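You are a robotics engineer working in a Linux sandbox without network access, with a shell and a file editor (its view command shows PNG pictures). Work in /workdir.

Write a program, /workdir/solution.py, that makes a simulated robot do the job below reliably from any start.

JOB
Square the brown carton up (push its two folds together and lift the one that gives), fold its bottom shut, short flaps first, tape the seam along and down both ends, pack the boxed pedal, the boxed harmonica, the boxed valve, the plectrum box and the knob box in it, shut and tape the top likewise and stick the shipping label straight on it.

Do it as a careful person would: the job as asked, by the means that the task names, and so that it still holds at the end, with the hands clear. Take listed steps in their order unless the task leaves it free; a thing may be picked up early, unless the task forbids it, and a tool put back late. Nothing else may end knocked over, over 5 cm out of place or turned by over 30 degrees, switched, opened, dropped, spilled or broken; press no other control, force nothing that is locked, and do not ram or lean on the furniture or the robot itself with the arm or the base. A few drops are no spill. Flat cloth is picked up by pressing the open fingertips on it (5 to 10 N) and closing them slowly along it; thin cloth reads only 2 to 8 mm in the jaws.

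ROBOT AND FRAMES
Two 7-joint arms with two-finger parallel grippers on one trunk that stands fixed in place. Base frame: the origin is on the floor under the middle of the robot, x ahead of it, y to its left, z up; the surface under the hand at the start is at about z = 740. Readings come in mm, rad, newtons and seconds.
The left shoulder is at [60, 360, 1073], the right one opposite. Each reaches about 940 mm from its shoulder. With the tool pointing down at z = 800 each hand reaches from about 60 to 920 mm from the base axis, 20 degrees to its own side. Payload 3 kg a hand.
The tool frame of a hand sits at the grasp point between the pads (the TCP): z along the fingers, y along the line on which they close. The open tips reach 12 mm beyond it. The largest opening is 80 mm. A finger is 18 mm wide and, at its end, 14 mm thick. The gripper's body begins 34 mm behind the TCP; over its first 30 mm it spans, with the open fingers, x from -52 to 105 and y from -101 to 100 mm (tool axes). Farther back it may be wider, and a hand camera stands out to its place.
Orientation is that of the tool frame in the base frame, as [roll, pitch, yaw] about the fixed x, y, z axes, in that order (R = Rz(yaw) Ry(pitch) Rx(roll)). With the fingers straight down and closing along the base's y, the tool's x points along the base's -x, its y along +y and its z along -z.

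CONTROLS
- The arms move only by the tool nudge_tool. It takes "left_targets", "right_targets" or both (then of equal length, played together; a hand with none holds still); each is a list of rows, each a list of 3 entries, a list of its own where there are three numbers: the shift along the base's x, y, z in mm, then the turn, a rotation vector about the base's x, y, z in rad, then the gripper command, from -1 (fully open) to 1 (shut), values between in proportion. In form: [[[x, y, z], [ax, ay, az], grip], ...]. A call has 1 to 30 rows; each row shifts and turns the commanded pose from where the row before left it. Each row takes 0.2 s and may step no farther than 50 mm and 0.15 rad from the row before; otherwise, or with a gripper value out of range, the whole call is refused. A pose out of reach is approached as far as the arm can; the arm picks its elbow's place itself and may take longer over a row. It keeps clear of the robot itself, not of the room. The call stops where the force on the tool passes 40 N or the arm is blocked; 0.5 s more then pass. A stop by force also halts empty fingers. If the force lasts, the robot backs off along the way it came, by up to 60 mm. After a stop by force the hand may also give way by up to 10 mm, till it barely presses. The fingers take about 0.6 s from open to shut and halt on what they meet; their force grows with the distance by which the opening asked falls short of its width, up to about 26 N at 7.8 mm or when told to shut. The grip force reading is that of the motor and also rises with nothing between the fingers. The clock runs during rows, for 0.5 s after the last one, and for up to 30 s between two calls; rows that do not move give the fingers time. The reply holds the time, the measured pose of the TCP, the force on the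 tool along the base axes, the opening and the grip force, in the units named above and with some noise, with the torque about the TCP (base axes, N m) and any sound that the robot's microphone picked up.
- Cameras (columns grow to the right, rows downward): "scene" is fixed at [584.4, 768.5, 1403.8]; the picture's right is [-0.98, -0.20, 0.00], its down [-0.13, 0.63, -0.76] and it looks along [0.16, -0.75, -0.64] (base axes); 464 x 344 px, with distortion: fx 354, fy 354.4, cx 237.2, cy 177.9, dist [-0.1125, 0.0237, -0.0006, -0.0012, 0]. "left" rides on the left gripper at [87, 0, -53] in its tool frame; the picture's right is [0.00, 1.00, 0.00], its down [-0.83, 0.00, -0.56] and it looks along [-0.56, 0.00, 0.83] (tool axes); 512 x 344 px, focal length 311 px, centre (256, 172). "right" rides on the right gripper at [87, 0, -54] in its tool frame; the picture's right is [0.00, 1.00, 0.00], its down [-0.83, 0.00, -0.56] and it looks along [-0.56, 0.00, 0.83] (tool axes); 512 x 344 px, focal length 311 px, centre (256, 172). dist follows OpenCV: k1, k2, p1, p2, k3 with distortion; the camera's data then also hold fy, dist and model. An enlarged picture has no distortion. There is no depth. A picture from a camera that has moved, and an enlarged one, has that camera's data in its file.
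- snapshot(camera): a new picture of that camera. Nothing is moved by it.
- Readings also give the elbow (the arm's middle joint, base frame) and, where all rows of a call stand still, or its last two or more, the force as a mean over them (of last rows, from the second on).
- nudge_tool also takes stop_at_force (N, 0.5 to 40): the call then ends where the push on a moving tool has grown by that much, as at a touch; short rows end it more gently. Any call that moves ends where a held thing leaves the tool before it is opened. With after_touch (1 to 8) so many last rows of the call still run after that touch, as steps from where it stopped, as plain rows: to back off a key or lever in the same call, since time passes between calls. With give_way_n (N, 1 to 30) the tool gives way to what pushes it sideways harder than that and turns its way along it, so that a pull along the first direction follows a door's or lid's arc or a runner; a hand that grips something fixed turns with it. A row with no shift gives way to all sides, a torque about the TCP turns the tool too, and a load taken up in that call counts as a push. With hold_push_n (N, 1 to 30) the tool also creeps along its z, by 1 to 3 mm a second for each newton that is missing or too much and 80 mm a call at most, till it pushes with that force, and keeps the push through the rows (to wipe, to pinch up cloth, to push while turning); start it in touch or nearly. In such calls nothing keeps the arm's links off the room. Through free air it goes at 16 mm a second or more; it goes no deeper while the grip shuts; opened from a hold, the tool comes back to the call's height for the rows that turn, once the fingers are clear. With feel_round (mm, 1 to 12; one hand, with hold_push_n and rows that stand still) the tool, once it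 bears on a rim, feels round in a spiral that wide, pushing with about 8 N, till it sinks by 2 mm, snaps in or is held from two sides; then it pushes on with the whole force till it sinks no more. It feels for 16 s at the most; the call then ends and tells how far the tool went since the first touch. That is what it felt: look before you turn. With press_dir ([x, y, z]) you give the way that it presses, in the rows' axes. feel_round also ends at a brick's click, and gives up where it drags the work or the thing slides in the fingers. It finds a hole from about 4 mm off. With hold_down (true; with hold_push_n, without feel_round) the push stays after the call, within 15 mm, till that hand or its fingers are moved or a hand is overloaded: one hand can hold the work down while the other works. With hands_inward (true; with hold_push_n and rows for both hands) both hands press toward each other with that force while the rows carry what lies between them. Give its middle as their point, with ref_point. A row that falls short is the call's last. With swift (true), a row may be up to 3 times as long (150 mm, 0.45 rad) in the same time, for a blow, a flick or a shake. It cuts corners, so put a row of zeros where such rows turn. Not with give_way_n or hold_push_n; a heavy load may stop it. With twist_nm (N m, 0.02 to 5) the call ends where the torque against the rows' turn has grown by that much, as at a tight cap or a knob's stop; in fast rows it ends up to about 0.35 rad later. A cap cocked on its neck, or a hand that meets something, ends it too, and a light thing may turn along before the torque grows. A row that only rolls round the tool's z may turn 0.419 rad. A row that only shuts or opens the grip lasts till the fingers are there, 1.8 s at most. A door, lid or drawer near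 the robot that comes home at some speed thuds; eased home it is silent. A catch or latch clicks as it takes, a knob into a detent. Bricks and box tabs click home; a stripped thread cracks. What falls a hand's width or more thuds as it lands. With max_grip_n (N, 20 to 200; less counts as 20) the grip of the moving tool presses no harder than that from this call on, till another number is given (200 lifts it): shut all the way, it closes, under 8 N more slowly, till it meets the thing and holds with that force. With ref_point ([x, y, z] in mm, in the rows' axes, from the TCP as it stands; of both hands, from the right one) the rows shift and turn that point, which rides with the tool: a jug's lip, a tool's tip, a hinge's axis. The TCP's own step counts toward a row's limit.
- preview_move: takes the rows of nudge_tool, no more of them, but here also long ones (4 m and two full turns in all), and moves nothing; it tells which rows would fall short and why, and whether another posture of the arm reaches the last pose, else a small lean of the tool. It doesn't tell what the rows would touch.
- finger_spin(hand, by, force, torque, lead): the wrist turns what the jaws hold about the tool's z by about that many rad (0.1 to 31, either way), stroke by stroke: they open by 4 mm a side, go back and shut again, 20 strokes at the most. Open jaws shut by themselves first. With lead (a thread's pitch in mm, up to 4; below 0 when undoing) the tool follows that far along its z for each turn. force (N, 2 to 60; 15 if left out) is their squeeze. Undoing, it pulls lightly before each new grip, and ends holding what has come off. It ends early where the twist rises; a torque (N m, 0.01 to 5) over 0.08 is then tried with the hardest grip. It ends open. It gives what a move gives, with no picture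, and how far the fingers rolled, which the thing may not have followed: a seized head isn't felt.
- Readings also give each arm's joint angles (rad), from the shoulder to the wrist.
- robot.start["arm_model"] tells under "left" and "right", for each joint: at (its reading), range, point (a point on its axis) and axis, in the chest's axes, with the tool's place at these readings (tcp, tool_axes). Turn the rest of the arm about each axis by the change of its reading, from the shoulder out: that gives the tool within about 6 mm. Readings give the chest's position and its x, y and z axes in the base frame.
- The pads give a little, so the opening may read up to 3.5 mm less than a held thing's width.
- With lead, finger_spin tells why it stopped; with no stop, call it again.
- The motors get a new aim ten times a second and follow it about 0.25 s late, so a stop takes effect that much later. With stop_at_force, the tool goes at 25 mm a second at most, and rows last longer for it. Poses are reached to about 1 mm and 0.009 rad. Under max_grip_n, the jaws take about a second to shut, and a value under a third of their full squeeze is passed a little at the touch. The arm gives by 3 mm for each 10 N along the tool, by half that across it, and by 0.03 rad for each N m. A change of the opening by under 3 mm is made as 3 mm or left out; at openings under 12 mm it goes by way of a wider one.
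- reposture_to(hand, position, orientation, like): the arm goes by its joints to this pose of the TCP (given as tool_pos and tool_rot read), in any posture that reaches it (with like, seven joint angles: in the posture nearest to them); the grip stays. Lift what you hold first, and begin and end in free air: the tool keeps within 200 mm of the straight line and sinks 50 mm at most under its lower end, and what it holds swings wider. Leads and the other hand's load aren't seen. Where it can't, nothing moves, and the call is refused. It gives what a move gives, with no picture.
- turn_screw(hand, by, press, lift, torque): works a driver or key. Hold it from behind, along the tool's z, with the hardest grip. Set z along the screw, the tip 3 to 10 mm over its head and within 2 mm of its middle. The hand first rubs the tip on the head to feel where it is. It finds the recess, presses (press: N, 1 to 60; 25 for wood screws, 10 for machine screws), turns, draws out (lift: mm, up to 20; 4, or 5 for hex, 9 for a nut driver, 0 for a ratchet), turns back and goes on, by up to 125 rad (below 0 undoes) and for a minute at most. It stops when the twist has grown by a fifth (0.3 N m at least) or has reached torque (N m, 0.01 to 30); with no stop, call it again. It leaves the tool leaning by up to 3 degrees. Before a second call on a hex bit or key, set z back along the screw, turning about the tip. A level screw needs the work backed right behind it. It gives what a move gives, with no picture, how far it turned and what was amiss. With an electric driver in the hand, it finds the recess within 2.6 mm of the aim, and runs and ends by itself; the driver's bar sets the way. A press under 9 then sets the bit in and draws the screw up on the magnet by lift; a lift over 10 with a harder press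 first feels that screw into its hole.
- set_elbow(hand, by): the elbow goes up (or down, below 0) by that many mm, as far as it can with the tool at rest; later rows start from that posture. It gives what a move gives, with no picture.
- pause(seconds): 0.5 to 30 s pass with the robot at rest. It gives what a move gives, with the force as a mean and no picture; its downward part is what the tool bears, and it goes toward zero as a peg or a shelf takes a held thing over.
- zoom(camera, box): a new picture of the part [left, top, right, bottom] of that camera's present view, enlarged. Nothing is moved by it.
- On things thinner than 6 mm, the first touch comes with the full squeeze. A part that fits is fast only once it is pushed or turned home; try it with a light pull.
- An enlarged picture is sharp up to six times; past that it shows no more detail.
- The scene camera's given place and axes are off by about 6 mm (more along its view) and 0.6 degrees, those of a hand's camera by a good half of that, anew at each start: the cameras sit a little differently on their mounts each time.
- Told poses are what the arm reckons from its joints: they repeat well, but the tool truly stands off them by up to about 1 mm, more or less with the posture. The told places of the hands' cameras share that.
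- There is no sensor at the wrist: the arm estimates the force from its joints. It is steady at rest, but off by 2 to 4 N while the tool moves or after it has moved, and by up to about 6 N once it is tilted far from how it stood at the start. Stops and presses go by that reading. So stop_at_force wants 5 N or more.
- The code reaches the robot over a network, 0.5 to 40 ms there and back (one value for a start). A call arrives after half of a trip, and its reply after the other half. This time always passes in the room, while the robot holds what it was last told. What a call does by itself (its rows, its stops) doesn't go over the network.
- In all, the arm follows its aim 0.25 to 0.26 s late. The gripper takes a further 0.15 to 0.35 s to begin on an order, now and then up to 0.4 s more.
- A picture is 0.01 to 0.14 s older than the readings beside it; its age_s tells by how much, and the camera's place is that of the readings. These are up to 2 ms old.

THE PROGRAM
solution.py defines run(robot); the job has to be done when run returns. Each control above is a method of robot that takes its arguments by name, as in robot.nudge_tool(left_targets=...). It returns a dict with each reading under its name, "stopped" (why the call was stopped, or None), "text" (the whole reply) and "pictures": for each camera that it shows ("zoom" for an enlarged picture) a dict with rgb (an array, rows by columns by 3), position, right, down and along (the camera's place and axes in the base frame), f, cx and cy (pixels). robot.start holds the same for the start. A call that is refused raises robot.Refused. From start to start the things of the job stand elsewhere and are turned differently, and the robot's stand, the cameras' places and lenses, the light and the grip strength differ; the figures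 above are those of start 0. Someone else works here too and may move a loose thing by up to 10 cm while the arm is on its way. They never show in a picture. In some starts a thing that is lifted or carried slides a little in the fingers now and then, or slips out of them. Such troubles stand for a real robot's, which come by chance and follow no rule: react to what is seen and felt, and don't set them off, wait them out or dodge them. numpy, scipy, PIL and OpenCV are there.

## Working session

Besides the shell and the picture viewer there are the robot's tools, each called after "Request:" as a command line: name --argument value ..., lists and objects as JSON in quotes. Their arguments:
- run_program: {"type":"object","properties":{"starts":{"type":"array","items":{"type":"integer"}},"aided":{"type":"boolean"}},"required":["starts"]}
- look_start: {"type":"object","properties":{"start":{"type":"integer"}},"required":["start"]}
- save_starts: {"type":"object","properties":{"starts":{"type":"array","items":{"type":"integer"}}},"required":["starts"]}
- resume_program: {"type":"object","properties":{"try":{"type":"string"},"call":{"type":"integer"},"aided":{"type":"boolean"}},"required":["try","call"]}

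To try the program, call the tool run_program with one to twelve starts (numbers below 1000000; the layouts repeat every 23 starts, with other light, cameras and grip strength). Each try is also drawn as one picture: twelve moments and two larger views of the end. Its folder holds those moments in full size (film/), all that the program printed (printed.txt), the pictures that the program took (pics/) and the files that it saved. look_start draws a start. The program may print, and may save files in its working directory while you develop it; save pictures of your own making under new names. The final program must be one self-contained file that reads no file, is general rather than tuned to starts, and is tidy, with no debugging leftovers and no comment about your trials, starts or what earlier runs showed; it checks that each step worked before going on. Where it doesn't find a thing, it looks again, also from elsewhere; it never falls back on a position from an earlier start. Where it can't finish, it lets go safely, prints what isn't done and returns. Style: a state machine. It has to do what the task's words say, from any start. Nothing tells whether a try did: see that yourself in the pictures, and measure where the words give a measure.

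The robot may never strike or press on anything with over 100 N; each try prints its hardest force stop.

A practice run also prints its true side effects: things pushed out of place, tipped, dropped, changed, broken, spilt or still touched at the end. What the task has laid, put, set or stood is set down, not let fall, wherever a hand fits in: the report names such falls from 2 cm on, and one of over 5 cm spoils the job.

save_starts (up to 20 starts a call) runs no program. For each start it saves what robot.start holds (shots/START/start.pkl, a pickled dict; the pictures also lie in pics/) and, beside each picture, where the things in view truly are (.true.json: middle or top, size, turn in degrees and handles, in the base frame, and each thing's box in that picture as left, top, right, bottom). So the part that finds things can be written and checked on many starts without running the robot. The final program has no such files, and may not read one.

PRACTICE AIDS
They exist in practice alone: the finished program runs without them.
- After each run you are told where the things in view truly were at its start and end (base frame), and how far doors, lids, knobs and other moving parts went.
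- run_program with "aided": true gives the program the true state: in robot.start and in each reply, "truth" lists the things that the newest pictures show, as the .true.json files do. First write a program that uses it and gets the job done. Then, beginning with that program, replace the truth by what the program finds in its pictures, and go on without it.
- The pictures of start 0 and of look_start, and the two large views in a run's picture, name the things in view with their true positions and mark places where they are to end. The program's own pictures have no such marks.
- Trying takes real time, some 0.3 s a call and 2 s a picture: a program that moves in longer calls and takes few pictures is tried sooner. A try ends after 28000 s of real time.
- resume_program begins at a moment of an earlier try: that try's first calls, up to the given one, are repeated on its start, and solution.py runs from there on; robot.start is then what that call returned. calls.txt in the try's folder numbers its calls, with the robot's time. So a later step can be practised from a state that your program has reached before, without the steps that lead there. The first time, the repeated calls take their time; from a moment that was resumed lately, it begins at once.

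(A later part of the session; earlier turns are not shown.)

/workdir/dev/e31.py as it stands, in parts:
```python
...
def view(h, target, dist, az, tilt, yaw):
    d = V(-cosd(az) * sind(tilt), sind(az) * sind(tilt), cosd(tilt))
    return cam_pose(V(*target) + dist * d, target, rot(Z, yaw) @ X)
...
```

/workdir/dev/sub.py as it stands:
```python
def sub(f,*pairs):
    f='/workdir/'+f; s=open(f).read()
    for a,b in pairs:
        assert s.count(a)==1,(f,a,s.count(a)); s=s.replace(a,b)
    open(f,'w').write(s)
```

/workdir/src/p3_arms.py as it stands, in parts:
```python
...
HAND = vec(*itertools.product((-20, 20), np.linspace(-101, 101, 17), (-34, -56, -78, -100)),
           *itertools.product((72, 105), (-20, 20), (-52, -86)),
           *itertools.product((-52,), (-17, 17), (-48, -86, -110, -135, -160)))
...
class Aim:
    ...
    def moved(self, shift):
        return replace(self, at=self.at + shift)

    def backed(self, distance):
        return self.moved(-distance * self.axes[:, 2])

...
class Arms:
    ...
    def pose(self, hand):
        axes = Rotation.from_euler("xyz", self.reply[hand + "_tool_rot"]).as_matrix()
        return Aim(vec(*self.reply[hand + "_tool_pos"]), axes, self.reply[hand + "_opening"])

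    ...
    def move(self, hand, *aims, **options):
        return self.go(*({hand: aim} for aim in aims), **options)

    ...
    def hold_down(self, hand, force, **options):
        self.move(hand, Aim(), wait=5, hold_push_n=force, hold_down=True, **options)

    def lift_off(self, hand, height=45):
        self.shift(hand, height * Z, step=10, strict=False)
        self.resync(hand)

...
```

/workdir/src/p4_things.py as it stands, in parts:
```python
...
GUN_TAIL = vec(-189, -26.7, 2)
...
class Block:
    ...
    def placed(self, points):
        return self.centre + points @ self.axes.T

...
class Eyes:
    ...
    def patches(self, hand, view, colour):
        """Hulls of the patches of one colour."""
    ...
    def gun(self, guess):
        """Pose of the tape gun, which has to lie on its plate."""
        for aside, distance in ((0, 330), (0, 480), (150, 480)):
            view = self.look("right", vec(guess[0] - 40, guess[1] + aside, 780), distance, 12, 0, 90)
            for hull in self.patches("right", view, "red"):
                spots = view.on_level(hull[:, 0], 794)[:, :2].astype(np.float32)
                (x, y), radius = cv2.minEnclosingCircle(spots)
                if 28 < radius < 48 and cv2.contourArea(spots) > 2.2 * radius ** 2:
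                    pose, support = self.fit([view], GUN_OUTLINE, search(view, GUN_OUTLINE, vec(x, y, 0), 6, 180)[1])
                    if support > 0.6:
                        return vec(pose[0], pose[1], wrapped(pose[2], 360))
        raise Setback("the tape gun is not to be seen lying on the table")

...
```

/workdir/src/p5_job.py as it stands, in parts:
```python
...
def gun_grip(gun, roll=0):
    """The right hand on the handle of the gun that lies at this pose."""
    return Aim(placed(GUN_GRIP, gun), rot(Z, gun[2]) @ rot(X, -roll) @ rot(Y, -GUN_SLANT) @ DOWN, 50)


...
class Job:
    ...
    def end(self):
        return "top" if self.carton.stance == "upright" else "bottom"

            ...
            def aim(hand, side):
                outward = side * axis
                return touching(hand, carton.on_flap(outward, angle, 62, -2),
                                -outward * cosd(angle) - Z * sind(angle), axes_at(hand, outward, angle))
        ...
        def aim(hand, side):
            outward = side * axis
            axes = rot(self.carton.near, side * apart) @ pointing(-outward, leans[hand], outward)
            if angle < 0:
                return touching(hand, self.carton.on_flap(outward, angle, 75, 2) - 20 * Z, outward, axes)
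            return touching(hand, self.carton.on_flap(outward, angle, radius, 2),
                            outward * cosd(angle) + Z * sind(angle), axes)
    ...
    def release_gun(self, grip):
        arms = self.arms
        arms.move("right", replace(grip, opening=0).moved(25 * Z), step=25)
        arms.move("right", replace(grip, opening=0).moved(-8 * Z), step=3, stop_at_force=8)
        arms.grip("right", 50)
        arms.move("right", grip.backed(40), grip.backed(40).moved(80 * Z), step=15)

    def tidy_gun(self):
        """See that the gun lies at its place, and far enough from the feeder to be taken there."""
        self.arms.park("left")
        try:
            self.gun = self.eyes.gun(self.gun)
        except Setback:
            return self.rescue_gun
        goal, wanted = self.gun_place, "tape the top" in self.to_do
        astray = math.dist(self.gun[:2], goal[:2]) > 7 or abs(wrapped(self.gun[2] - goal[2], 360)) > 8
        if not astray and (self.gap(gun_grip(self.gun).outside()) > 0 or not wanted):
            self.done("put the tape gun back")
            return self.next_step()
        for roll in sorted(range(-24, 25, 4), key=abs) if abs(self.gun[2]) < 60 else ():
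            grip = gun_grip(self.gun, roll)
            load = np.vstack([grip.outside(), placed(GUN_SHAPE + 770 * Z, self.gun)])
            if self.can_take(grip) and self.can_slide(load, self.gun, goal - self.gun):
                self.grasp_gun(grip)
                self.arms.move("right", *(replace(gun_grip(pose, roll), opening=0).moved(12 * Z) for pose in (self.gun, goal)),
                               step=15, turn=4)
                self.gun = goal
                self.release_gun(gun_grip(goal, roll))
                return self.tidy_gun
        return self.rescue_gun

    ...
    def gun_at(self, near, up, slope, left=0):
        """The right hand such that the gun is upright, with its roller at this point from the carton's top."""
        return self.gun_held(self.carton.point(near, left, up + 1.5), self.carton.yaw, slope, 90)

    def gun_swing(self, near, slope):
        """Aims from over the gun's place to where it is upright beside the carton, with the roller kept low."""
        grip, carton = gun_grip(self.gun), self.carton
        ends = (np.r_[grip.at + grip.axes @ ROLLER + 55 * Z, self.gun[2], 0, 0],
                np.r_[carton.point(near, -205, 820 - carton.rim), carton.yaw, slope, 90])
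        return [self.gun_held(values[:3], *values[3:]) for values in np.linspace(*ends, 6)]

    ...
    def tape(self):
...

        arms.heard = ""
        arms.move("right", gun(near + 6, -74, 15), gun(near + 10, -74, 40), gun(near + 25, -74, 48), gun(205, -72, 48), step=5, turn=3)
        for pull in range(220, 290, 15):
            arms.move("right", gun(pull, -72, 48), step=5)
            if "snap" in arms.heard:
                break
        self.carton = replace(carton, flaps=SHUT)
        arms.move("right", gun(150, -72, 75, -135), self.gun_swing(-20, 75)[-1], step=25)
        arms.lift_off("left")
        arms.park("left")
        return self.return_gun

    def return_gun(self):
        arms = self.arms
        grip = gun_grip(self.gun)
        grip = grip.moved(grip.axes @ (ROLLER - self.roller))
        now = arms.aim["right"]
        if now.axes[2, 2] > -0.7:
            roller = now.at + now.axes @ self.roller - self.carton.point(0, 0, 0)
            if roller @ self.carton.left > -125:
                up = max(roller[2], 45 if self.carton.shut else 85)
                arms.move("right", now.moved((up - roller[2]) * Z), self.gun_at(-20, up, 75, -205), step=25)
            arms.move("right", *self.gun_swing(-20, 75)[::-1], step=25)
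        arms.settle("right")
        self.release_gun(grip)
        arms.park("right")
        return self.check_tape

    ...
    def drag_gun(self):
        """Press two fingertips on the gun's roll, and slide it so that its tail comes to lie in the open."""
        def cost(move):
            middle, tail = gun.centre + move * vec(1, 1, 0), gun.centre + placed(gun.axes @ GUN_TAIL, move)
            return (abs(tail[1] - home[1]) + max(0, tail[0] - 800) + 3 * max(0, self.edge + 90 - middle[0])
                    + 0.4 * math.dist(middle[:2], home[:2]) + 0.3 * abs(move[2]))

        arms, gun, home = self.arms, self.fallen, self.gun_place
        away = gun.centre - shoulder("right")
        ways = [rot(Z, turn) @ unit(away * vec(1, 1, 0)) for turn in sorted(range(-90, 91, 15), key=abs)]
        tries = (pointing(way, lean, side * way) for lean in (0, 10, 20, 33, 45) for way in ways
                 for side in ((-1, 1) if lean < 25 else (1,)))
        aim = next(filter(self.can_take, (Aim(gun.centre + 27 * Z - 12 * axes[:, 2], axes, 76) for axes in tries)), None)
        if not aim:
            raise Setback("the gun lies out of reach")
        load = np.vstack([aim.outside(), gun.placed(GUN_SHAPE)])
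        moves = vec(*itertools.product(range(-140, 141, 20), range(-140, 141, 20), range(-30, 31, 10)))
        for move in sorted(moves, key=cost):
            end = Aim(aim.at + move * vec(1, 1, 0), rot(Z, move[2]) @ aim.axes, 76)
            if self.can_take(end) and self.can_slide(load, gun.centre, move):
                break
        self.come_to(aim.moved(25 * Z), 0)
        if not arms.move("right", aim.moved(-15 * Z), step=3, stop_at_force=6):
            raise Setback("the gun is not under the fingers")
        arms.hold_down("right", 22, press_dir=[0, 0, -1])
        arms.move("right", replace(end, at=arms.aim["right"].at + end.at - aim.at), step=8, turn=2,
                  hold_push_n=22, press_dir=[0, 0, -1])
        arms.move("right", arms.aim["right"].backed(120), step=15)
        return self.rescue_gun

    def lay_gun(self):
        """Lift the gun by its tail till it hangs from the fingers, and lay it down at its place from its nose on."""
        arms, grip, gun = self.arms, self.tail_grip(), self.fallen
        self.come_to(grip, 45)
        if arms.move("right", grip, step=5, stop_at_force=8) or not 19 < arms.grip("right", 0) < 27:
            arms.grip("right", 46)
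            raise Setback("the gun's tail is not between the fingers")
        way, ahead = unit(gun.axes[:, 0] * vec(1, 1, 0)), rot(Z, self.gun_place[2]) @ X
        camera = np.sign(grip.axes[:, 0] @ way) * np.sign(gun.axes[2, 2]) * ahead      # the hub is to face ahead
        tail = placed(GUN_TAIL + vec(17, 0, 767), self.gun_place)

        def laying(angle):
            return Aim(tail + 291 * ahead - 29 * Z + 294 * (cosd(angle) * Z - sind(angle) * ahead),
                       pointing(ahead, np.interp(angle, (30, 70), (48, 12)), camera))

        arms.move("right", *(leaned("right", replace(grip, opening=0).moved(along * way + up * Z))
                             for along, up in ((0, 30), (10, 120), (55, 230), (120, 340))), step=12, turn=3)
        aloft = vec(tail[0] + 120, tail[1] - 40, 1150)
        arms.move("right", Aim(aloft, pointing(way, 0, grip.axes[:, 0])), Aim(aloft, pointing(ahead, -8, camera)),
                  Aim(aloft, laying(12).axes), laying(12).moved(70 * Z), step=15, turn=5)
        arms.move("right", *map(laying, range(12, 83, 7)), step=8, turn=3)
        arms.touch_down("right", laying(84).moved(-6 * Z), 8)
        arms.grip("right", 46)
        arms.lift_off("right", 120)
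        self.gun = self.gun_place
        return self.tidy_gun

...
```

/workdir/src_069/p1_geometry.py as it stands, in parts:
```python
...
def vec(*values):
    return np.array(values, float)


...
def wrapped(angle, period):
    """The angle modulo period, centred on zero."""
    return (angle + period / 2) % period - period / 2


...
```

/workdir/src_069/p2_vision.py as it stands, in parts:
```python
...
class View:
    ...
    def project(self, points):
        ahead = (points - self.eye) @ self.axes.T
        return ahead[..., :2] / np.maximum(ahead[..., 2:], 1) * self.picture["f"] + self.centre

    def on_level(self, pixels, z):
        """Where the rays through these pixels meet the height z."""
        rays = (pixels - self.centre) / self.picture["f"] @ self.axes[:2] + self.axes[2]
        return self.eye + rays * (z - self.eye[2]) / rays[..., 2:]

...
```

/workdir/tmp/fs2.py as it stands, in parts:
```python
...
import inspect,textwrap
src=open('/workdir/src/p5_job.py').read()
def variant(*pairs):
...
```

```bash
cd /workdir && sed -n 140,440p src/p5_job*; sed -n 800,932p src/p5_job*
```

```text
    def recover(self, state):
        """Get the hands clear after a setback, and choose the state that tries again."""
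        self.back_off()
        if self.holds_gun():
            self.arms.park("left")
            return self.return_gun
        if self.held and self.arms.pose("left").opening > 15:
            return self.put_back
        self.held = None
        self.arms.park()
        return {self.align: self.overbend if self.carton else self.align, self.square: self.align,
                self.fold_short: self.spread_long, self.fold_long: self.spread_long, self.take_gun: self.tidy_gun,
                self.tape: self.check_tape, self.return_gun: self.check_tape, self.topple_gun: self.rescue_gun,
                self.drag_gun: self.rescue_gun, self.lay_gun: self.rescue_gun, self.stow: self.pick,
                self.put_back: self.pick, self.take_label: self.press_label, self.stick_label: self.press_label,
                self.press_label: self.take_label}.get(state, state)

    def let_go(self):
        try:
            if self.holds_gun():
                self.return_gun()
            if self.held:
                self.put_back()
        except (Setback, self.arms.robot.Refused):
            self.back_off()
        self.arms.park()

    def see_carton(self, **expected):
        self.arms.park("right")
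        self.carton = self.eyes.carton(replace(self.carton, **expected))
        return self.carton

    def off_board(self, points):
        """How far the nearest of these points is from the goods board."""
        return (np.abs((points - vec(*self.board[:2], 0)) @ rot(Z, self.board[2]))[..., :2] - (155, 85)).max(-1).min()

    def room(self, points):
        """How far the nearest of these points is from the goods board or the gun's roll."""
        return min(self.off_board(points), np.linalg.norm(points[:, :2] - self.gun[:2], axis=1).min() - 55)

    def work_place(self, stance):
        """Where the carton has to stand for the gun to reach both its ends."""
        x = min(self.edge + 150, 662 if stance == "upright" else 675)
        return Carton(x, self.lane(78.5), -8, stance)

    def lane(self, half):
        """Where along y a carton this wide keeps off the gun, and the wrist that clamps it off the bench on the left."""
        return float(np.clip(-15, self.gun_place[1] + 190, self.left_end - 335 - half))

    # ------------------------------------------------------------------------ squaring

    def survey(self):
        arms, eyes = self.arms, self.eyes
        arms.park()
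        self.flat = eyes.calibrate("left", eyes.flat(self.flat))
        self.board, (self.edge, self.left_end, _) = eyes.board(self.flat)
        arms.park("left")
        self.flat = eyes.calibrate("right", self.flat)
        self.gun = eyes.gun(self.flat + vec(60, -260, 0))
        self.label = eyes.label(self.gun + vec(-30, -170, 0), 330)
        if self.gun_place is None:
            places = [self.gun + vec(x, y, 0) for x in range(-40, 41, 4) for y in range(0, 41, 4) if math.hypot(x, y) < 42]
            self.gun_place = max(places, key=lambda pose: min(self.gap(gun_grip(pose).outside()), 6)
                                 - 0.05 * math.dist(pose, self.gun) - 0.02 * pose[1])
        arms.park("right")
        return self.align

    def align(self):
        """Slide the flat carton to lie square with the table's edge, with room for a finger at each fold."""
        arms = self.arms
        needs = np.vstack([flat_outline(25)[:, 0], vec((-34, 209, 0), (34, 209, 0), (-34, -209, 0), (-6, -209, 0))])
        goal = max((vec(self.edge + x, (self.gun[1] + self.board[1]) / 2 + y, 0)
                    for x in range(135, 156, 10) for y in range(-70, 40, 2)),
                   key=lambda pose: min(self.room(placed(needs, pose)), 12) - 0.02 * math.dist(pose[:2], self.flat[:2]))
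        self.flat = self.eyes.flat(self.flat)
        if (self.room(placed(needs, self.flat)) > min(self.room(placed(needs, goal)) - 2, 4)
                and 130 < self.flat[0] - self.edge < 162 and abs(self.flat[2]) < 5):
            return self.square

        def pressing(pose, heights):
            return both(lambda hand, side: Aim(placed(vec(0, 115 * side, heights[hand]), pose),
                                               rot(Z, pose[2]) @ pointing(X, 8, side * Y), 0))

        heights = dict.fromkeys(SIDE, 772)
        arms.go(raised(pressing(self.flat, heights), 120), pressing(self.flat, heights), step=30)
        for hand in SIDE:
            if not arms.shift(hand, -20 * Z, step=3, stop_at_force=6):
                raise Setback("the flat carton is not under the fingers")
            heights[hand] = arms.pose(hand).at[2] - 3
        arms.go(pressing(self.flat, heights), pressing(goal, heights), step=6, turn=2, strict=False)
        arms.go(raised(pressing(goal, heights), 150), step=25)
        arms.park("right")
        self.flat = goal
        return self.align

    def square(self):
        """Push the two folds together and lift the right one, which gives."""
        def spot(left, ahead, up):
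            return Aim(placed(vec(ahead, 75 + left, TABLE + up), self.flat))

        def lifting(angle, squeeze):
            return {"left": spot(118 - squeeze, 0, 15),
                    "right": spot(squeeze - 119 - 150 * cosd(angle), -20, 11.75 + 150 * sind(angle))}

        arms, turn = self.arms, rot(Z, self.flat[2])
        beside = {"left": Aim(spot(125, 0, 15).at, turn @ pointing(-Y, 8, Y), 40),
                  "right": Aim(spot(-275, -20, 17).at, turn @ pointing(X, 15, -Y), 0)}
        arms.go(raised(beside, 130), raised(beside, 25), step=30)
        if arms.go(beside, step=5, stop_at_force=8):
            arms.go(raised(beside, 130))
            return self.survey
        arms.go(lifting(2, 14), step=2.5)
        arms.go(lifting(10, 14), step=2)
        arms.go(*map(lifting, (15, 20, 25, 30, 40, 50, 60), (10, 6, 3, 1, 0, 0, 0)), step=8)
        arms.pause(8)
        arms.move("right", *(lifting(*step)["right"] for step in ((50, 0), (40, -2), (30, -8), (25, -25))), step=10)
        arms.go({"left": spot(140, 0, 200), "right": spot(-290, -20, 200)})
        self.carton = Carton(*placed(vec(0, 5, 0), self.flat)[:2], self.flat[2], "lying", skew=64)
        return self.overbend

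    def overbend(self):
        """Hold the lowest flap down and bend the corners past square, so that they spring back to it."""
        try:
            arms, carton = self.arms, self.see_carton()
        except Setback:
            return self.align
        if carton.skew < 6:
            self.done("square the carton")
            return self.tidy_gun
        ahead, left = -carton.near, carton.left

        def spot(leftward, forward, up):
            return vec(carton.x, carton.y, TABLE + up) + (leftward + 76.75 * sind(carton.skew)) * left + forward * ahead

        def pushing(angle):
            if angle <= 90:
                return Aim(spot(-121 - 150 * cosd(angle), -10, 7 + 150 * sind(angle)), frame(-Z, x=-left), 0)
            return Aim(spot(-110 - 140 * cosd(angle) - 15 * sind(angle), -10, 3.5 + 140 * sind(angle) - 15 * cosd(angle)),
                       pointing(left, (angle - 80) / 2, -left), 0)

        angle, flat_hand = 90 - carton.skew, pointing(ahead, 60, -ahead)
        start = pushing(angle).moved(-18 * left)
        arms.go({"left": Aim(spot(60, -220, 200), frame(-Z, x=-ahead), 0), "right": start.moved(70 * Z - 60 * left)})
        arms.move("left", Aim(spot(-40, -190, 80), flat_hand), Aim(spot(-40, -160, 32)))
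        try:
            arms.move("left", Aim(spot(-40, -118, 26)))
            if not arms.shift("left", -22 * Z, step=3, stop_at_force=6):
                raise Setback("the lowest flap is not under the fingers")
            arms.shift("left", -6 * Z, step=3)
            arms.move("right", start.moved(40 * Z), start, step=20)
            for angles in ([*np.arange(angle, 90, 10), 90], [100, 110, 120, 130, 140]):
                arms.move("right", *map(pushing, angles), step=10, strict=False)
            arms.pause(12)
            arms.move("right", *map(pushing, (130, 120, 110, 100, 90, 80)), pushing(75).moved(70 * Z - 30 * left), step=15)
        finally:
            arms.move("left", Aim(spot(-40, -122, 30)), Aim(spot(-40, -190, 60)),
                      Aim(spot(0, -230, 200), frame(-Z, x=-ahead)))
        x, y, _ = spot(0, 0, 0)
        self.carton = replace(carton, x=x, y=y, skew=-2)
        return self.overbend

    # ------------------------------------------------------------------------ turning the carton

    def tumble(self, half, spin, point, yaw, goal, goal_yaw, height):
        """Clamp the carton at point, tip it a quarter turn away from the robot, and set that point down at goal."""
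        def hands(where, turn, gap=-4.5):
            return clamping(where, turn, half + gap, spin)

        arms, first, last = self.arms, rot(Z, yaw), rot(Z, goal_yaw) @ rot(Y, 90)
        if arms.aim["right"].at[2] > 1000:
            arms.go(hands(point + 160 * Z, first, 45))
        arms.go(hands(point, first, 22), step=25)
        loose = arms.force("left") - arms.force("right")
        arms.go(hands(point, first), step=4, wait=2)
        if (arms.force("left") - arms.force("right") - loose) @ first @ Y < 6:
            arms.go(hands(point, first, 30), hands(point + 160 * Z, first, 45), step=20)
            raise Setback("the carton is not between the hands")
        middle = vec((point[0] + goal[0]) / 2, goal[1], height)
        arms.go(hands(point + 12 * Z, first), hands(vec(*point[:2], height), first), hands(middle, np.eye(3)),
                step=10, turn=2.3)
        arms.go(*(hands(middle, rot(Y, angle)) for angle in range(10, 91, 10)), turn=4)
        arms.go(hands(goal + 30 * Z, last), hands(goal, last), step=8, turn=2.3)
        arms.go(hands(goal, last, 22), step=6)
        return hands(goal + 190 * Z, last, 45), hands(goal + 200 * Z, rot(Y, spin - 45), 60)

    def stand(self):
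        """Stand the carton on its upper flaps, so that its bottom is up."""
        carton = self.see_carton()
        self.arms.park()
        point = vec(carton.x, carton.y, TABLE + 118.5) + 15 * carton.near - 40 * sind(carton.skew) * carton.left
        x, y = self.edge + 145, self.lane(113.5)
        self.arms.go(*self.tumble(113.5, 42, point, carton.yaw, vec(x + 40, y, TABLE + 141), 0, 930))
        self.carton = Carton(x, y, -90, "bottom up")
        return self.turn

    def turn(self):
        """Carry the carton by one short flap to its work place, with the seam toward the robot."""
        arms, carton, goal = self.arms, self.see_carton(), self.work_place(self.carton.stance)
        self.done("turn the carton upright" if self.end == "top" else "stand the carton on end")
        if math.dist((carton.x, carton.y), (goal.x, goal.y)) < 12 and abs(carton.yaw - goal.yaw) < 3.5:
            return self.spread_long

        def pinching(share, lift, opening=None):
            x, y, yaw = np.add((1 - share) * vec(carton.x, carton.y, carton.yaw), share * vec(goal.x, goal.y, goal.yaw))
            now = replace(carton, x=x, y=y, yaw=yaw)
            return Aim(now.on_flap(now.near, carton.flaps[0], 55, 0) + lift * Z, frame(-Z, x=now.left), opening)

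        arms.move("left", pinching(0, 90, 44), pinching(0, 45))
        if arms.move("left", pinching(0, 0), step=5, stop_at_force=8) or not 0.8 < arms.grip("left", 0) < 8:
            arms.grip("left", 44)
            raise Setback("the short flap is not between the fingers")
        arms.move("left", pinching(0, 8), *(pinching(share, 12) for share in np.linspace(0, 1, 12)), pinching(1, 0), step=10)
        arms.grip("left", 30)
        arms.shift("left", 80 * Z)
        self.carton = replace(goal, flaps=carton.flaps)
        return self.turn

    def turn_upright(self):
        """Tip the carton over its far end, and once more, onto its taped bottom."""
        carton, goal = self.see_carton(), self.work_place("upright")
        self.arms.park()
        x = goal.x + 35
        self.tumble(78.5, 45, carton.point(30, 0, -37), carton.yaw, vec(x, goal.y, TABLE + 143), 0, 952)
        self.arms.go(*self.tumble(78.5, 85, vec(x - 52, goal.y, TABLE + 158.5), 0,
                                  goal.point(-45, 0, -8), goal.yaw, 935))
        self.carton = goal
        return self.turn

    # ------------------------------------------------------------------------ flaps

    def spread(self, axis, angles, farthest, axes_at):
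        """Bend two opposite flaps outward, both at once so that the carton stays where it is."""
        arms, carton = self.arms, self.carton

        def hands(angle):
            def aim(hand, side):
                outward = side * axis
                return touching(hand, carton.on_flap(outward, angle, 62, -2),
                                -outward * cosd(angle) - Z * sind(angle), axes_at(hand, outward, angle))
            return both(aim)

        first = max(angles) + 8
        arms.go(shifted(hands(first), lambda side: 70 * Z + 130 * side * carton.left), raised(hands(first), 60))
        arms.go(hands(first), step=20)
        arms.go(*map(hands, np.linspace(first, farthest, 10)), step=8)
        arms.pause(12)
        arms.go(raised(hands(farthest * 0.62), 20), step=15)
        arms.go(raised(hands(farthest * 0.62), 90), step=20)
        arms.go(shifted(hands(farthest * 0.62), lambda side: 130 * Z + 150 * side * carton.left))

    def spread_long(self):
        carton = self.see_carton()
        if max(carton.flaps[2:]) < -28:
            return self.spread_short if self.end == "top" and len(self.packed) < len(GOODS) else self.fold_short
        if max(carton.flaps[2:]) > 25:      # they are being folded, and no longer let the fingers in
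            return self.fold_long
        self.arms.park("left")
        self.spread(carton.left, carton.flaps[2:], -95,
                    lambda hand, outward, angle: pointing(-outward, np.interp(angle, (-40, 0), (7, 14)), outward))
        self.carton = replace(carton, flaps=carton.flaps[:2] + (-55, -55))
        return self.spread_long

    def spread_short(self):
        carton = self.see_carton()
        if max(carton.flaps[:2]) < -32:
            return self.pick
        if max(carton.flaps[:2]) > 25:
            raise Setback("the short flaps do not let the fingers in")

        def axes_at(hand, outward, angle):
            lean = np.interp(angle, (-40, 4), (0, 0.14)) * (hand == "left")
            return frame(-Z - lean * outward - 0.36 * SIDE[hand] * carton.left, x=outward)

        self.arms.park("left")
        self.spread(carton.near, carton.flaps[:2], -68, axes_at)
        self.carton = replace(carton, flaps=(-40, -40) + carton.flaps[2:])
        return self.spread_short

    def folding(self, axis, angle, radius, leans, apart=0):
        """Both hands on the outside of two opposite flaps; spread flaps are taken by their free edges.

        The wrists lean away from the flaps by leans, and each toward its own side by apart.
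        """
        def aim(hand, side):
            outward = side * axis
            axes = rot(self.carton.near, side * apart) @ pointing(-outward, leans[hand], outward)
            if angle < 0:
                return touching(hand, self.carton.on_flap(outward, angle, 75, 2) - 20 * Z, outward, axes)
            return touching(hand, self.carton.on_flap(outward, angle, radius, 2),
                            outward * cosd(angle) + Z * sind(angle), axes)
        return both(aim)

    def fold_short(self):
        """Bend the short flaps well past level, so that they spring back to lie under the long ones."""
        arms, carton = self.arms, self.carton

        def hands(angle):
            return self.folding(carton.near, angle, np.interp(angle, (40, 100, 146), (55, 31, 29)),
                                {"left": np.interp(angle, (-14, 0, 60), (0, 8, 25)),
                                 "right": np.interp(angle, (-14, 0, 60), (0, 5, 14))},
    def count_in(self, item, block):
        self.packed[item] = block.resting_on([FLOOR_LEVEL, *(under.top() for under in self.packed.values())])
        self.places = []
        self.done(f"pack the {item.name}")
        return self.pick

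    def planned_place(self, item):
        """Where (near, left) an item belongs in the stack."""
        middle = (self.packed[PEDAL].centre - self.carton.point(0, 0, 0)) @ self.carton.near if self.packed else -3
        return np.clip(middle, -9, 6) + PACKING[item][0], PACKING[item][1]

    def resting_place(self, item, size):
        """Where (near, left) a block can lie safely on those before it, the height of its bed, and that under the fingers."""
        carton = self.carton

        def heights(near, left, half_near, half_left):
            grid = vec(*itertools.product(np.linspace(-half_near, half_near, 13), np.linspace(-half_left, half_left, 13)))
            spots = carton.point(near, left, 0) + grid @ vec(carton.near, carton.left)
            levels = [np.where(block.hides(spots * vec(1, 1, 0), spots + 100 * Z), block.top(), 0)
                      for block in self.packed.values()]
            return grid.astype(np.float32), np.max(levels + [np.full(len(grid), FLOOR_LEVEL)], axis=0)

        def cost(place):
            grid, levels = heights(*place, size[0] / 2 + 4, size[1] / 2)
            margin = cv2.pointPolygonTest(cv2.convexHull(grid[levels > levels.max() - 6]), (0, 0), True)
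            top = levels.max() + size[2]
            swept = abs(place[0]) + size[0] / 2 - np.interp(top, (783, 809, 833), (55, 38, 31))
            return math.dist(place, wanted) + 3 * max(0, 7 - margin) + 4 * max(0, top - PACKING[item][2]) + 5 * max(0, swept)

        wanted = self.planned_place(item)
        place = min(itertools.product(range(-24, 25), range(wanted[1] - 4, wanted[1] + 5, 4)), key=cost)
        return place, heights(*place, size[0] / 2, size[1] / 2)[1].max(), heights(*place, size[0] / 2 + 20, 12)[1].max()

    def stow(self):
        """Lower the held item onto its place, with the hand's body kept in the middle of the carton."""
        arms, carton = self.arms, self.carton
        item, block, grip, width = self.held
        size = width, block.size[0] + block.size[1] - width, block.size[2]
        (near, left), bed, beside = self.resting_place(item, size)
        hang = grip.at[2] - block.corners()[:, 2].min()

        def inside(near, z):
            roll = np.interp(near, (-18, -6, 8, 16), (-12, 0, 0, 7))
            return Aim(carton.point(near, left, z - carton.rim), rot(carton.left, roll) @ pointing(carton.left, 18, carton.left))

        self.places = [carton.point(0, 0, -50), block.centre]
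        arms.shift("left", 30 * Z, step=10)
        arms.move("left", Aim(vec(min(grip.at[0], 750), grip.at[1], 955)), leaned("left", inside(0, 955)), inside(near, 875),
                  step=25)
        arms.move("left", inside(near, max(bed + hang, beside + 16, 777) + 14), step=10)
        arms.touch_down("left", inside(near, 775))
        if item is VALVE and beside > bed + 10:     # slide it onto the pedal, with the harmonica before it
            near = np.clip(self.planned_place(item)[0], near - 12, near)
            arms.move("left", inside(near, arms.aim["left"].at[2] + 3), step=2)
            arms.touch_down("left", inside(near, 775))
        if arms.pose("left").opening < 15:
            raise Dropped(f"the {item.name} has left the fingers")
        set_down = abs(arms.pose("left").at[2] - hang - bed) < 7
        arms.grip("left", arms.pose("left").opening + 10)
        self.held = None
        arms.move("left", inside(near, 875), step=10)
        arms.move("left", leaned("left", inside(0, 955)))
        block = Block(carton.point(near, left, (bed if set_down else FLOOR_LEVEL) + size[2] / 2 - carton.rim),
                      rot(Z, carton.yaw), size)
        with contextlib.suppress(Setback):      # others may hide it
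            block = self.eyes.goods(item, [block.centre])
        return self.count_in(item, block) if self.holds(block) else self.pick

    def put_back(self):
        arms, (_, block, grip, _) = self.arms, self.held
        holding = replace(grip, opening=0)
        arms.move("left", Aim(vec(*arms.aim["left"].at[:2], 960)), Aim(vec(min(grip.at[0], 750), grip.at[1], 960)),
                  holding.moved(25 * Z), step=25)
        arms.move("left", holding.moved(-5 * Z), step=3, stop_at_force=6)
        arms.grip("left", grip.opening)
        self.held, self.places = None, [block.centre]
        arms.move("left", grip.backed(120))
        return self.spread_long

    # ------------------------------------------------------------------------ label

    def take_label(self):
        arms = self.arms
        self.see_carton()
        arms.park("left")
        self.label = self.eyes.label(self.label, 300)
        forward = rot(Z, self.label[2]) @ X
        grip = label_grip(vec(*self.label[:2], LABEL_LEVEL + 14) - 33 * forward, forward, 45)
        arms.move("right", replace(grip, opening=66).moved(90 * Z - 50 * forward), grip.moved(-50 * forward))
        arms.move("right", grip, step=10)
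        arms.grip("right", 0)
        arms.move("right", grip.moved(20 * Z - 5 * forward), grip.moved(60 * Z - 10 * forward), grip.moved(130 * Z - 20 * forward), step=6)
        if self.eyes.label_lies_at(self.label):
            raise Setback("the label has stayed on its feeder")
        return self.stick_label

    def stick_label(self):
        """Lay the label down from its far end on, press it, and draw the fingers off its near end."""
        arms, carton = self.arms, self.carton

        def laying(near, up, pitch):
            return label_grip(carton.point(near + 4.5, LABEL_ASIDE, up + 1.75), -carton.near, pitch)

        arms.reposture("right", laying(45, 1010 - carton.rim, 50).moved(-150 * carton.left), vec(0, 0.3, 0.5, 2, -1.4, 0.7, 0.2))
        arms.move("right", laying(45, 135, 45), step=25)
        arms.move("right", laying(5, 92, 35), step=10, wait=3)
        arms.move("right", laying(5, 68, 35), laying(14, 56, 40), laying(24, 38, 47), laying(27, 16, 59), step=4, wait=4)
        arms.move("right", replace(laying(27, 19, 59), opening=14), wait=4)
        arms.move("right", laying(55, 38, 55), step=4)
        arms.move("right", laying(100, 90, 55), step=8)
        arms.park()
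        return self.press_label

    def press_label(self):
        arms, carton = self.arms, self.carton
        self.label = self.eyes.stuck_label(carton)
        turn = rot(Z, self.label[2])
        spots = [Aim(placed(vec(along, across, carton.rim + 14), self.label), turn @ pointing(-Y, 8, Y), 0)
                 for along in (44, 0, -44) for across in (20, -20)]
        arms.move("left", spots[0].moved(80 * Z))
        for spot in spots:
            arms.move("left", spot.moved(10 * Z), step=15)
            arms.move("left", spot.moved(-3 * Z), step=3, wait=1, stop_at_force=15)
            arms.move("left", spot.moved(10 * Z), step=7)
        self.label = self.eyes.stuck_label(carton)
        if abs(wrapped(self.label[2] - carton.yaw, 180)) < 6:
            self.done("stick the label on")
            return self.next_step()
        return None


def run(robot):
    Job(robot).run()
```

```bash
cd /workdir && cat > /tmp/e1.py <<'EOF'
exec(open('dev/sub.py').read())
sub('src/p5_job.py',
('''        arms.move("right", gun(150, -72, 75, -135), self.gun_swing(-20, 75)[-1], step=25)
''','''        arms.move("right", gun(150, -72, 70, -135), self.gun_swing(-110, 60)[-1], step=30)
'''),
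('''self.gun_at(-20, up, 75, -205), step=25)
            arms.move("right", *self.gun_swing(-20, 75)[::-1], step=25)''',
'''self.gun_at(-110, up, 60, -205), step=25)
            arms.move("right", *self.gun_swing(-110, 60)[::-1], step=25)'''),
('''        arms.hold_down("right", 22, press_dir=[0, 0, -1])
        arms.move("right", replace(end, at=arms.aim["right"].at + end.at - aim.at), step=8, turn=2,
                  hold_push_n=22, press_dir=[0, 0, -1])
        arms.move("right", arms.aim["right"].backed(120), step=15)
''','''        arms.hold_down("right", 16, press_dir=[0, 0, -1])
        arms.move("right", replace(end, at=arms.aim["right"].at + end.at - aim.at), step=8, turn=2, strict=False,
                  hold_push_n=16, press_dir=[0, 0, -1])
        arms.lift_off("right", 25)
        arms.move("right", arms.aim["right"].backed(100))
'''),
('''GUN_TAIL + vec(17, 0, 767), self.gun_place)''','''GUN_TAIL + vec(10, 0, 767), self.gun_place)'''),
('''                self.arms.move("right", *(replace(gun_grip(pose, roll), opening=0).moved(12 * Z) for pose in (self.gun, goal)),
                               step=15, turn=4)
                self.gun = goal
                self.release_gun(gun_grip(goal, roll))
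''','''                self.arms.move("right", *(replace(gun_grip(pose, roll), opening=0).moved(15 * Z) for pose in (self.gun, goal)),
                               step=15, turn=4)
                self.gun = goal
                self.release_gun(gun_grip(goal))
'''))
sub('src/p4_things.py',
('''            for hull in self.patches("right", view, "red"):
                spots = view.on_level(hull[:, 0], 794)''','''            hulls = self.patches("right", view, "red")
            for hull in hulls:
                spots = view.on_level(hull[:, 0], 794)'''),
('''                    if support > 0.6:
                        return vec(pose[0], pose[1], wrapped(pose[2], 360))''',
'''                    handle = view.project(placed(GUN_TAIL + vec(70, 0, 779), pose)).tolist()
                    if support > 0.6 and any(cv2.pointPolygonTest(other, handle, False) > 0 for other in hulls):
                        return vec(pose[0], pose[1], wrapped(pose[2], 360))'''))
sub('src/p3_arms.py',
('''itertools.product((72, 105), (-20, 20), (-52, -86))''','''itertools.product((45, 72, 105), (-20, 20), (-52, -86))'''))
EOF
python3 /tmp/e1.py; cat dev/replay.py; cat dev/b.py; cat dev/tail2.py
```

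```text
"""replay.py name[,name] runglob [firstcall] : rerun vision offline"""
import glob, sys, time, os
sys.path.insert(0,'/workdir/dev'); from pics import pics, load
for f in sorted(glob.glob('/workdir/src/p*.py')): exec(compile(open(f).read(),f,'exec'))
array=np.array; float32=np.float32; np.set_printoptions(precision=1,suppress=True,linewidth=200)
src=open('/workdir/dev/tail2.py').read(); exec(src[src.index('def fmt'):src.index('def true_of')]); exec(src[src.index('def numbers'):src.index('def watch')])
class Out(Exception): pass
class Rep(Eyes):
    def look(s,hand,*a): return s.snap(hand)
    def snap(s,hand):
        if not s.files: raise Out
        s.used+=1; return View(load(s.files.pop(0)),s.mount[hand])
def entries(pattern,names):
    for run in sorted(glob.glob('/workdir/runs/'+pattern)):
        if not os.path.exists(run+'/vision.txt'): continue
        P=pics(run); base=int(open(run+'/states.txt').read()[1:].split(',')[0])
        for l in open(run+'/vision.txt'):
            e=eval(l)
            if e['name'] in names and e['pics']:
                E=Rep(None); E.mount=e['mount']; E.brown=e['brown']; E.files=[P[c+base] for c,_ in e['pics'] if c+base in P]; E.used=0; e['run']=os.path.basename(run); e['call']=e['pics'][0][0]+base
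                yield e,E
if __name__=='__main__':
    for e,E in entries(sys.argv[2],sys.argv[1].split(',')):
        if len(sys.argv)>3 and str(e['call']) not in sys.argv[3:]: continue
        t=time.process_time()
        try: got=getattr(E,e['name'])(*e['args']); r=numbers(got)
        except (Out,Setback): got=r=None
        err=None if r is None or e['truth'] is None else r-numbers(e['truth'])
        if err is not None and e['name']=='goods': err[3]=wrapped(err[3],180)
        if err is None or np.abs(err).max()>float(os.environ.get('TOL',0)) or E.used>2:
            print(e['run'],e['call'],e['name'],getattr(e['args'][0],'name',getattr(e['args'][0],'stance','')),'FAIL' if r is None else fmt(r),'' if err is None else 'err '+fmt(err),fmt(got[1]) if e['name']=='board' and got else '','pics',E.used,'%.1fs'%(time.process_time()-t),flush=True)
"""b.py final | [cheat] [stop=a,b] [resume=runs/x:call] [goto=state] [limit=n]"""
import sys, glob, py_compile
A=dict((a.split('=')+[1])[:2] for a in sys.argv[1:]); parts=[open(f).read().rstrip('\n')+'\n' for f in sorted(glob.glob('/workdir/src/p*.py'))]
s='\n\n'.join(parts); off=s[:s.index(parts[-1])].count('\n')
if 'final' not in A:
    res,base=None,0
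    if 'resume' in A:
        r,base=A['resume'].split(':'); base=int(base); res=[l for l in open(f'/workdir/{r}/states.txt') if l.startswith('(%d,'%base)][-1].strip(); import re; res=re.sub(r", 'recover': <[^}]*>",'',res).replace('float32','np.float32').replace('np.np.','np.')
    s+='\nONCE=%r'%('once' in A)
    s+='\nCHEAT=%r; STOP=%r; RESUME=%r; BASE=%d; GOTO=%r; LIMIT=%d; OFFSET=%d\n'%('cheat' in A,A.get('stop','').split(','),res,base,A.get('goto'),int(A.get('limit',1200)),off)+open('/workdir/dev/tail2.py').read()
if 'exp' in A: s+=open(A['exp']).read()
open('/workdir/solution.py','w').write(s); py_compile.compile('/workdir/solution.py',doraise=True)


# ---- development only
import sys, time
np.set_printoptions(precision=4, suppress=True, linewidth=100000)
array = np.array
class Spy:
    def __init__(s, robot):
        s.r = robot; s.start = robot.start; s.Refused = robot.Refused; s.n = 0; s.truth = {}; s.known = {}; s.pics = []; s.t = 0; s.trace = open('trace.txt', 'w')
    def __getattr__(s, name):
        def call(**kw):
            rep = getattr(s.r, name)(**kw); s.n += 1; s.t = rep.get('time_s', s.t)
            if name == 'snapshot':
                s.pics.append((s.n, kw['camera']))
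                for t in rep.get('truth') or []: s.truth[t['name']] = s.known[t['name']] = t
            fr = sys._getframe(1)
            while fr and not isinstance(fr.f_locals.get('self'), Job): fr = fr.f_back
            hands = [h for h in SIDE if h + '_targets' in kw] or list(SIDE)
            extra = [l for l in rep['text'].split('\n') if l.split(':')[0] not in rep and l.strip()]
            if 'left_tool_pos' in rep and name != 'snapshot':
                print(s.n + BASE, '%.0fs' % s.t, fr and '%s:%d' % (fr.f_code.co_name, fr.f_lineno - OFFSET), name[:3], *['%s%s F%s o%.1f g%.0f q%s' % (h[0], np.round(rep[h + '_tool_pos']).astype(int), np.round(rep[h + '_force']).astype(int), rep[h + '_opening'], rep[h + '_finger_force'], np.round(rep[h + '_joint angles'], 2)) for h in hands], (rep['stopped'] or '')[:100], *[l[:200] for l in extra], file=s.trace, flush=True)
            return rep
        return call
def fmt(v): return ','.join('%.0f' % x if abs(x) >= 10 else '%.1f' % x for x in np.ravel(v))
def true_of(spy, name, args, got):
    T = spy.truth; c = T.get('brown carton')
    if name in ('flat', 'calibrate') and c: return vec(*placed(vec(0, -75, 0), (*c['centre'][:2], c['yaw'] + 90))[:2], c['yaw'] + 90)
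    if name == 'gun' and 'red tape gun' in T: g = T['red tape gun']; return vec(*placed(vec(35, 11, 0), (*g['centre'][:2], g['yaw']))[:2], g['yaw'])
    if name in ('label', 'stuck_label') and 'shipping label' in T: g = T['shipping label']; return vec(*g['centre'][:2], wrapped(g['yaw'] + 90, 180))
    if name == 'board' and 'goods board' in T: g = T['goods board']; return vec(*g['centre'][:2], wrapped(g['yaw'] + 90, 180))
    if name == 'goods' and args[0].name in T: g = T[args[0].name]; return Block(vec(*g['centre']), rot(Z, g['yaw']) @ rot(X, g['tilt'] if g['tilt'] < 30 else 0), args[0].size)
    if name == 'carton' and c:
        k = args[0]; p = vec(*c['centre'])
        if k.stance == 'lying':
            w = [T[n]['now'] for n in ('brown carton left wall',) if n in T] + [180 - T[n]['now'] for n in ('brown carton back wall',) if n in T]
            k = replace(k, yaw=wrapped(c['yaw'] + 90, 180), skew=90 - w[0] if w else k.skew); p = p - 76.75 * sind(k.skew) * k.left
            return replace(k, x=p[0], y=p[1])
        k = replace(k, yaw=k.yaw + wrapped(c['yaw'] - k.yaw, 180)); p = p + k.left * 76.7 * np.sign((k.point(0, 0, 0) - p) @ k.left); k = replace(k, x=p[0], y=p[1]); fl = list(k.flaps)
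        for n, t in T.items():
            if 'flap' in n and abs(t['pivot'][2] - k.rim) < 20:
                d = vec(*t['pivot']) - k.point(0, 0, 0); a = vec(*t['axis'])
                fl[(0 if d @ k.near > 0 else 1) if abs(a @ k.left) > .7 else (2 if d @ k.left > 0 else 3)] = t['now']
        return replace(k, flaps=tuple(fl))
def numbers(v):
    if isinstance(v, tuple) and len(v) == 2: v = v[0]
    if isinstance(v, Carton): return vec(v.x, v.y, v.yaw, *(v.flaps if v.stance != 'lying' else ()), v.skew)
    if isinstance(v, Block): return vec(*v.centre, wrapped(math.degrees(math.atan2(v.axes[1, 0], v.axes[0, 0])), 180), math.degrees(math.acos(min(1, v.axes[2, 2]))))
    return np.ravel(np.array(v, float))
def watch(name):
    inner = getattr(Eyes, name)
    def outer(self, *args):
        spy = self.arms.robot; spy.truth = {}; spy.pics = []; t0 = time.process_time(); before = {k: v.copy() for k, v in self.mount.items()}; got = trouble = None
        try: got = inner(self, *args)
        except Setback as e: trouble = e
        truth = true_of(spy, name, args, got); bad = got is None; text = 'FAIL' if bad else fmt(numbers(got))
        if truth is not None:
            if got is not None:
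                err = numbers(got) - numbers(truth)
                if name == 'goods': err[3] = wrapped(err[3], 180)
                bad = np.abs(err).max() > 6; text += ' err ' + fmt(err) if np.abs(err).max() > 2.5 else ''
            else: text += ' true ' + fmt(numbers(truth))
        if name == 'fallen_gun':
            if got: text = fmt(got.centre) + ' x ' + fmt(got.axes[:, 0] * 10) + ' z ' + fmt(got.axes[:, 2] * 10) + ' bbox ' + fmt(got.placed(vec(-35, -11, 2)))
            g = spy.truth.get('red tape gun'); text += ' true %s yaw %.0f tilt %.0f' % (fmt(g['centre']), g['yaw'], g['tilt']) if g else ''
        if name == 'board' and got: text += ' corner ' + fmt(got[1])
        if name not in ('lies_at', 'gun_lies_at') or not got: print('     see', name, args[0].name if 'goods' in name else '', text, 'BAD' * int(bad), '#%d' % (spy.pics[0][0] + BASE) if spy.pics else '', 'x%d' % len(spy.pics), file=LOG, flush=True)
        if name != 'table_edge': print(repr(dict(name=name, args=args, pics=spy.pics, mount=before, brown=self.brown, truth=truth, cpu=time.process_time() - t0)).replace('\n', ''), file=VLOG, flush=True)
        if CHEAT and truth is not None and name in ('carton', 'goods', 'stuck_label') and bad: return truth
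        if CHEAT and name == 'tape_cover': return 1, 1, 1
        if CHEAT and name.endswith('lies_at'): return True
        if trouble: raise trouble
        return got
    setattr(Eyes, name, outer)
for _n in ('flat', 'calibrate', 'board', 'gun', 'label', 'carton', 'goods', 'tape_cover', 'stuck_label', 'lies_at', 'gun_lies_at', 'fallen_gun', 'label_lies_at'): watch(_n)
STATES = 'survey align square overbend stand turn turn_upright spread_long spread_short fold_short fold_long tidy_gun rescue_gun topple_gun drag_gun lay_gun take_gun tape return_gun check_tape pick stow put_back take_label stick_label press_label'.split()
class Stop(Exception): pass
def log_state(name):
    inner = getattr(Job, name)
    @functools.wraps(inner)
    def outer(self):
        spy = self.arms.robot
        if name in STOP or spy.n > LIMIT: raise Stop
        print('[%d] %.0fs %s' % (spy.n + BASE, spy.t, name), file=LOG, flush=True)
        d = {k: v for k, v in vars(self).items() if k not in ('arms', 'eyes', 'recover', 'survey')}
        print(repr((spy.n + BASE, name, d, self.eyes.mount, self.eyes.brown, self.arms.aim)).replace('\n', ''), file=SLOG, flush=True)
        return inner(self)
    setattr(Job, name, outer)
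for _n in STATES:
    if hasattr(Job, _n): log_state(_n)
def run(robot):
    global VLOG, SLOG, LOG
    LOG = open('log.txt', 'w')
    VLOG, SLOG = open('vision.txt', 'w'), open('states.txt', 'w')
    job = Job(Spy(robot))
    if RESUME:
        _, name, d, job.eyes.mount, job.eyes.brown, job.arms.aim = eval(RESUME); vars(job).update(d); first = [getattr(job, GOTO or name)]; survey = job.survey
        job.survey = lambda: first.pop() if first else survey(); job.survey.__name__ = 'survey'
    inner = job.recover
    def recover(state):
        print('SETBACK [%d] %s: %s' % (job.arms.robot.n + BASE, state.__name__, sys.exc_info()[1]), file=LOG, flush=True)
        if ONCE: raise Stop
        return inner(state)
    job.recover = recover
    try: job.run()
    except Stop: print('stopped for development')
```

```bash
cd /workdir && (TOL=3 timeout 500 python3 dev/replay.py gun '069*' 2>&1 | tail -20) & cd /workdir && timeout 550 python3 dev/dry.py 4 9 13 16 2>&1 | cut -c1-220 | tail -60; wait
```

```text
069_start37 374 gun  FAIL   pics 3 0.2s
069_start37 387 gun  FAIL   pics 3 0.2s
069_start37 400 gun  FAIL   pics 3 0.2s
069_start37 413 gun  FAIL   pics 3 0.3s
069_start37 426 gun  FAIL   pics 3 0.2s
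069_start37 439 gun  FAIL   pics 3 0.2s
069_start37 452 gun  FAIL   pics 3 0.2s
069_start37 465 gun  FAIL   pics 3 0.2s
069_start37 759 gun  FAIL   pics 3 0.2s
069_start37 772 gun  FAIL   pics 3 0.2s
069_start37 785 gun  FAIL   pics 3 0.2s
069_start37 798 gun  FAIL   pics 3 0.2s
069_start37 811 gun  FAIL   pics 3 0.2s
069_start37 824 gun  FAIL   pics 3 0.2s
069_start37 837 gun  FAIL   pics 3 0.2s
069_start37 850 gun  FAIL   pics 3 0.2s
069_start37 863 gun  FAIL   pics 3 0.2s
069_start39 545 gun  749,-384,-7.8 err 1.2,-3.4,-0.8  pics 1 0.6s
069_start39 632 gun  753,-386,-8.5 err 1.0,-3.1,-0.5  pics 1 0.6s
069_start42 692 gun  808,-230,-0.8 err 0.6,-3.1,-0.8  pics 1 0.6s
== 4 edge 510 calls 457 pics 101 t 1150 rep 11 flat [665.  76.   0.] align align shift[ 0. 20.  0.] -3,10 -17,10 15,10 -2,-12 -2,33 
    overbend overbend:289 l [547. 110. 738.] err 3/1 SW 421 j5 0.00
    overbend overbend:289 left-table 1
    tidy_gun grasp_gun:515 right-handle 3
    tape tape:613 hands 17 wrist/body
    tape tape:619 r [365.  74. 983.] err 40/14 SW 322 j2 0.00
== 9 edge 510 calls 444 pics 100 t 1126 rep 10 flat [665.  80.   0.] align align -3,10 -17,10 15,10 -2,-12 -2,33 
    overbend overbend:289 l [547. 114. 738.] err 4/2 SW 420 j5 0.00
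    overbend overbend:289 left-table 1
    tape tape:613 hands 17 wrist/body
    tape tape:619 r [365.  61. 983.] err 39/13 SW 310 j2 0.00
    turn_upright tumble:323 right-roll -1
== 13 edge 560 calls 455 pics 101 t 1151 rep 10 flat [715. -68.   0.] align align shift[20. 24.  0.] -3,10 -17,10 15,10 -2,-12 -2,33 
    overbend overbend:284 l [521. -22. 835.] err 0/0 SW 451 j7 0.00
    overbend overbend:289 left-table 2
    tidy_gun grasp_gun:513 right-label feeder 3
    tidy_gun grasp_gun:515 right-handle 3
    take_gun grasp_gun:513 right-label feeder 2
    tape tape:613 hands 17 wrist/body
    tape tape:621 r [396.  15. 917.] err 0/0 SW 309 j5 0.04
    pick pick:794 left-Lbench 10
    stow stow:848 left-Lbench 10
== 16 edge 510 calls 442 pics 100 t 1123 rep 10 flat [ 655. -117.    0.] align align -3,10 -17,10 15,10 -2,-12 -2,33 
    overbend overbend:284 l [454. -46. 865.] err 0/0 SW 447 j7 0.00
    tape tape:613 hands 17 wrist/body
    take_label take_label:889 r [ 645. -574.  837.] err 0/0 SW 523 j5 0.00
    take_label take_label:889 right-Rbench 12
```

```bash
cd /workdir && for d in runs/069_*; do echo "$d: $(grep -c SETBACK $d/log.txt) setbacks; $(grep SETBACK $d/log.txt | head -2 | cut -c1-110 | tr '\n' '|') $(tail -1 $d/printed.txt | cut -c1-80)"; done; python3 dev/b.py limit=1100
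```

```text
runs/069_start23: 2 setbacks; SETBACK [479] pick: the plectrum box has been moved|SETBACK [653] tape: it found no way there; nothing moved| The carton is packed, taped and labelled.
runs/069_start24: 0 setbacks;  The carton is packed, taped and labelled.
runs/069_start27: 7 setbacks; SETBACK [96] tidy_gun: stopped in row 4 (right hand): the held thing left the tool; the commanded pose is now |SETBACK [246] tape: stopped in row 12 (left hand): the force on the tool passed its limit at 40 N (the reading| stopped for development
runs/069_start29: 0 setbacks;  The carton is packed, taped and labelled.
runs/069_start30: 9 setbacks; SETBACK [281] tape: the roller does not meet the carton|SETBACK [335] tape: stopped in row 20 (right hand): the held thing left the tool; the commanded pose is now th| Not done: tape the bottom, turn the carton upright, pack the boxed pedal, pack t
runs/069_start33: 0 setbacks;  The carton is packed, taped and labelled.
runs/069_start35: 0 setbacks;  The carton is packed, taped and labelled.
runs/069_start36: 1 setbacks; SETBACK [92] tidy_gun: stopped in row 7 (right hand): the held thing left the tool; the commanded pose is now | The carton is packed, taped and labelled.
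runs/069_start37: 20 setbacks; SETBACK [211] tape: stopped in row 12 (right hand): the held thing left the tool; the commanded pose is now th|SETBACK [265] tape: stopped in row 5 (right hand): the held thing left the tool; the commanded pose is now the| Not done: tape the top, stick the label on, put the tape gun back
runs/069_start39: 0 setbacks;  The carton is packed, taped and labelled.
runs/069_start42: 2 setbacks; SETBACK [367] stow: stopped in row 1 (left hand): the held thing left the tool; the commanded pose is now the |SETBACK [520] pick: the knob box has been moved| The carton is packed, taped and labelled.
runs/069_start44: 0 setbacks;  The carton is packed, taped and labelled.
```

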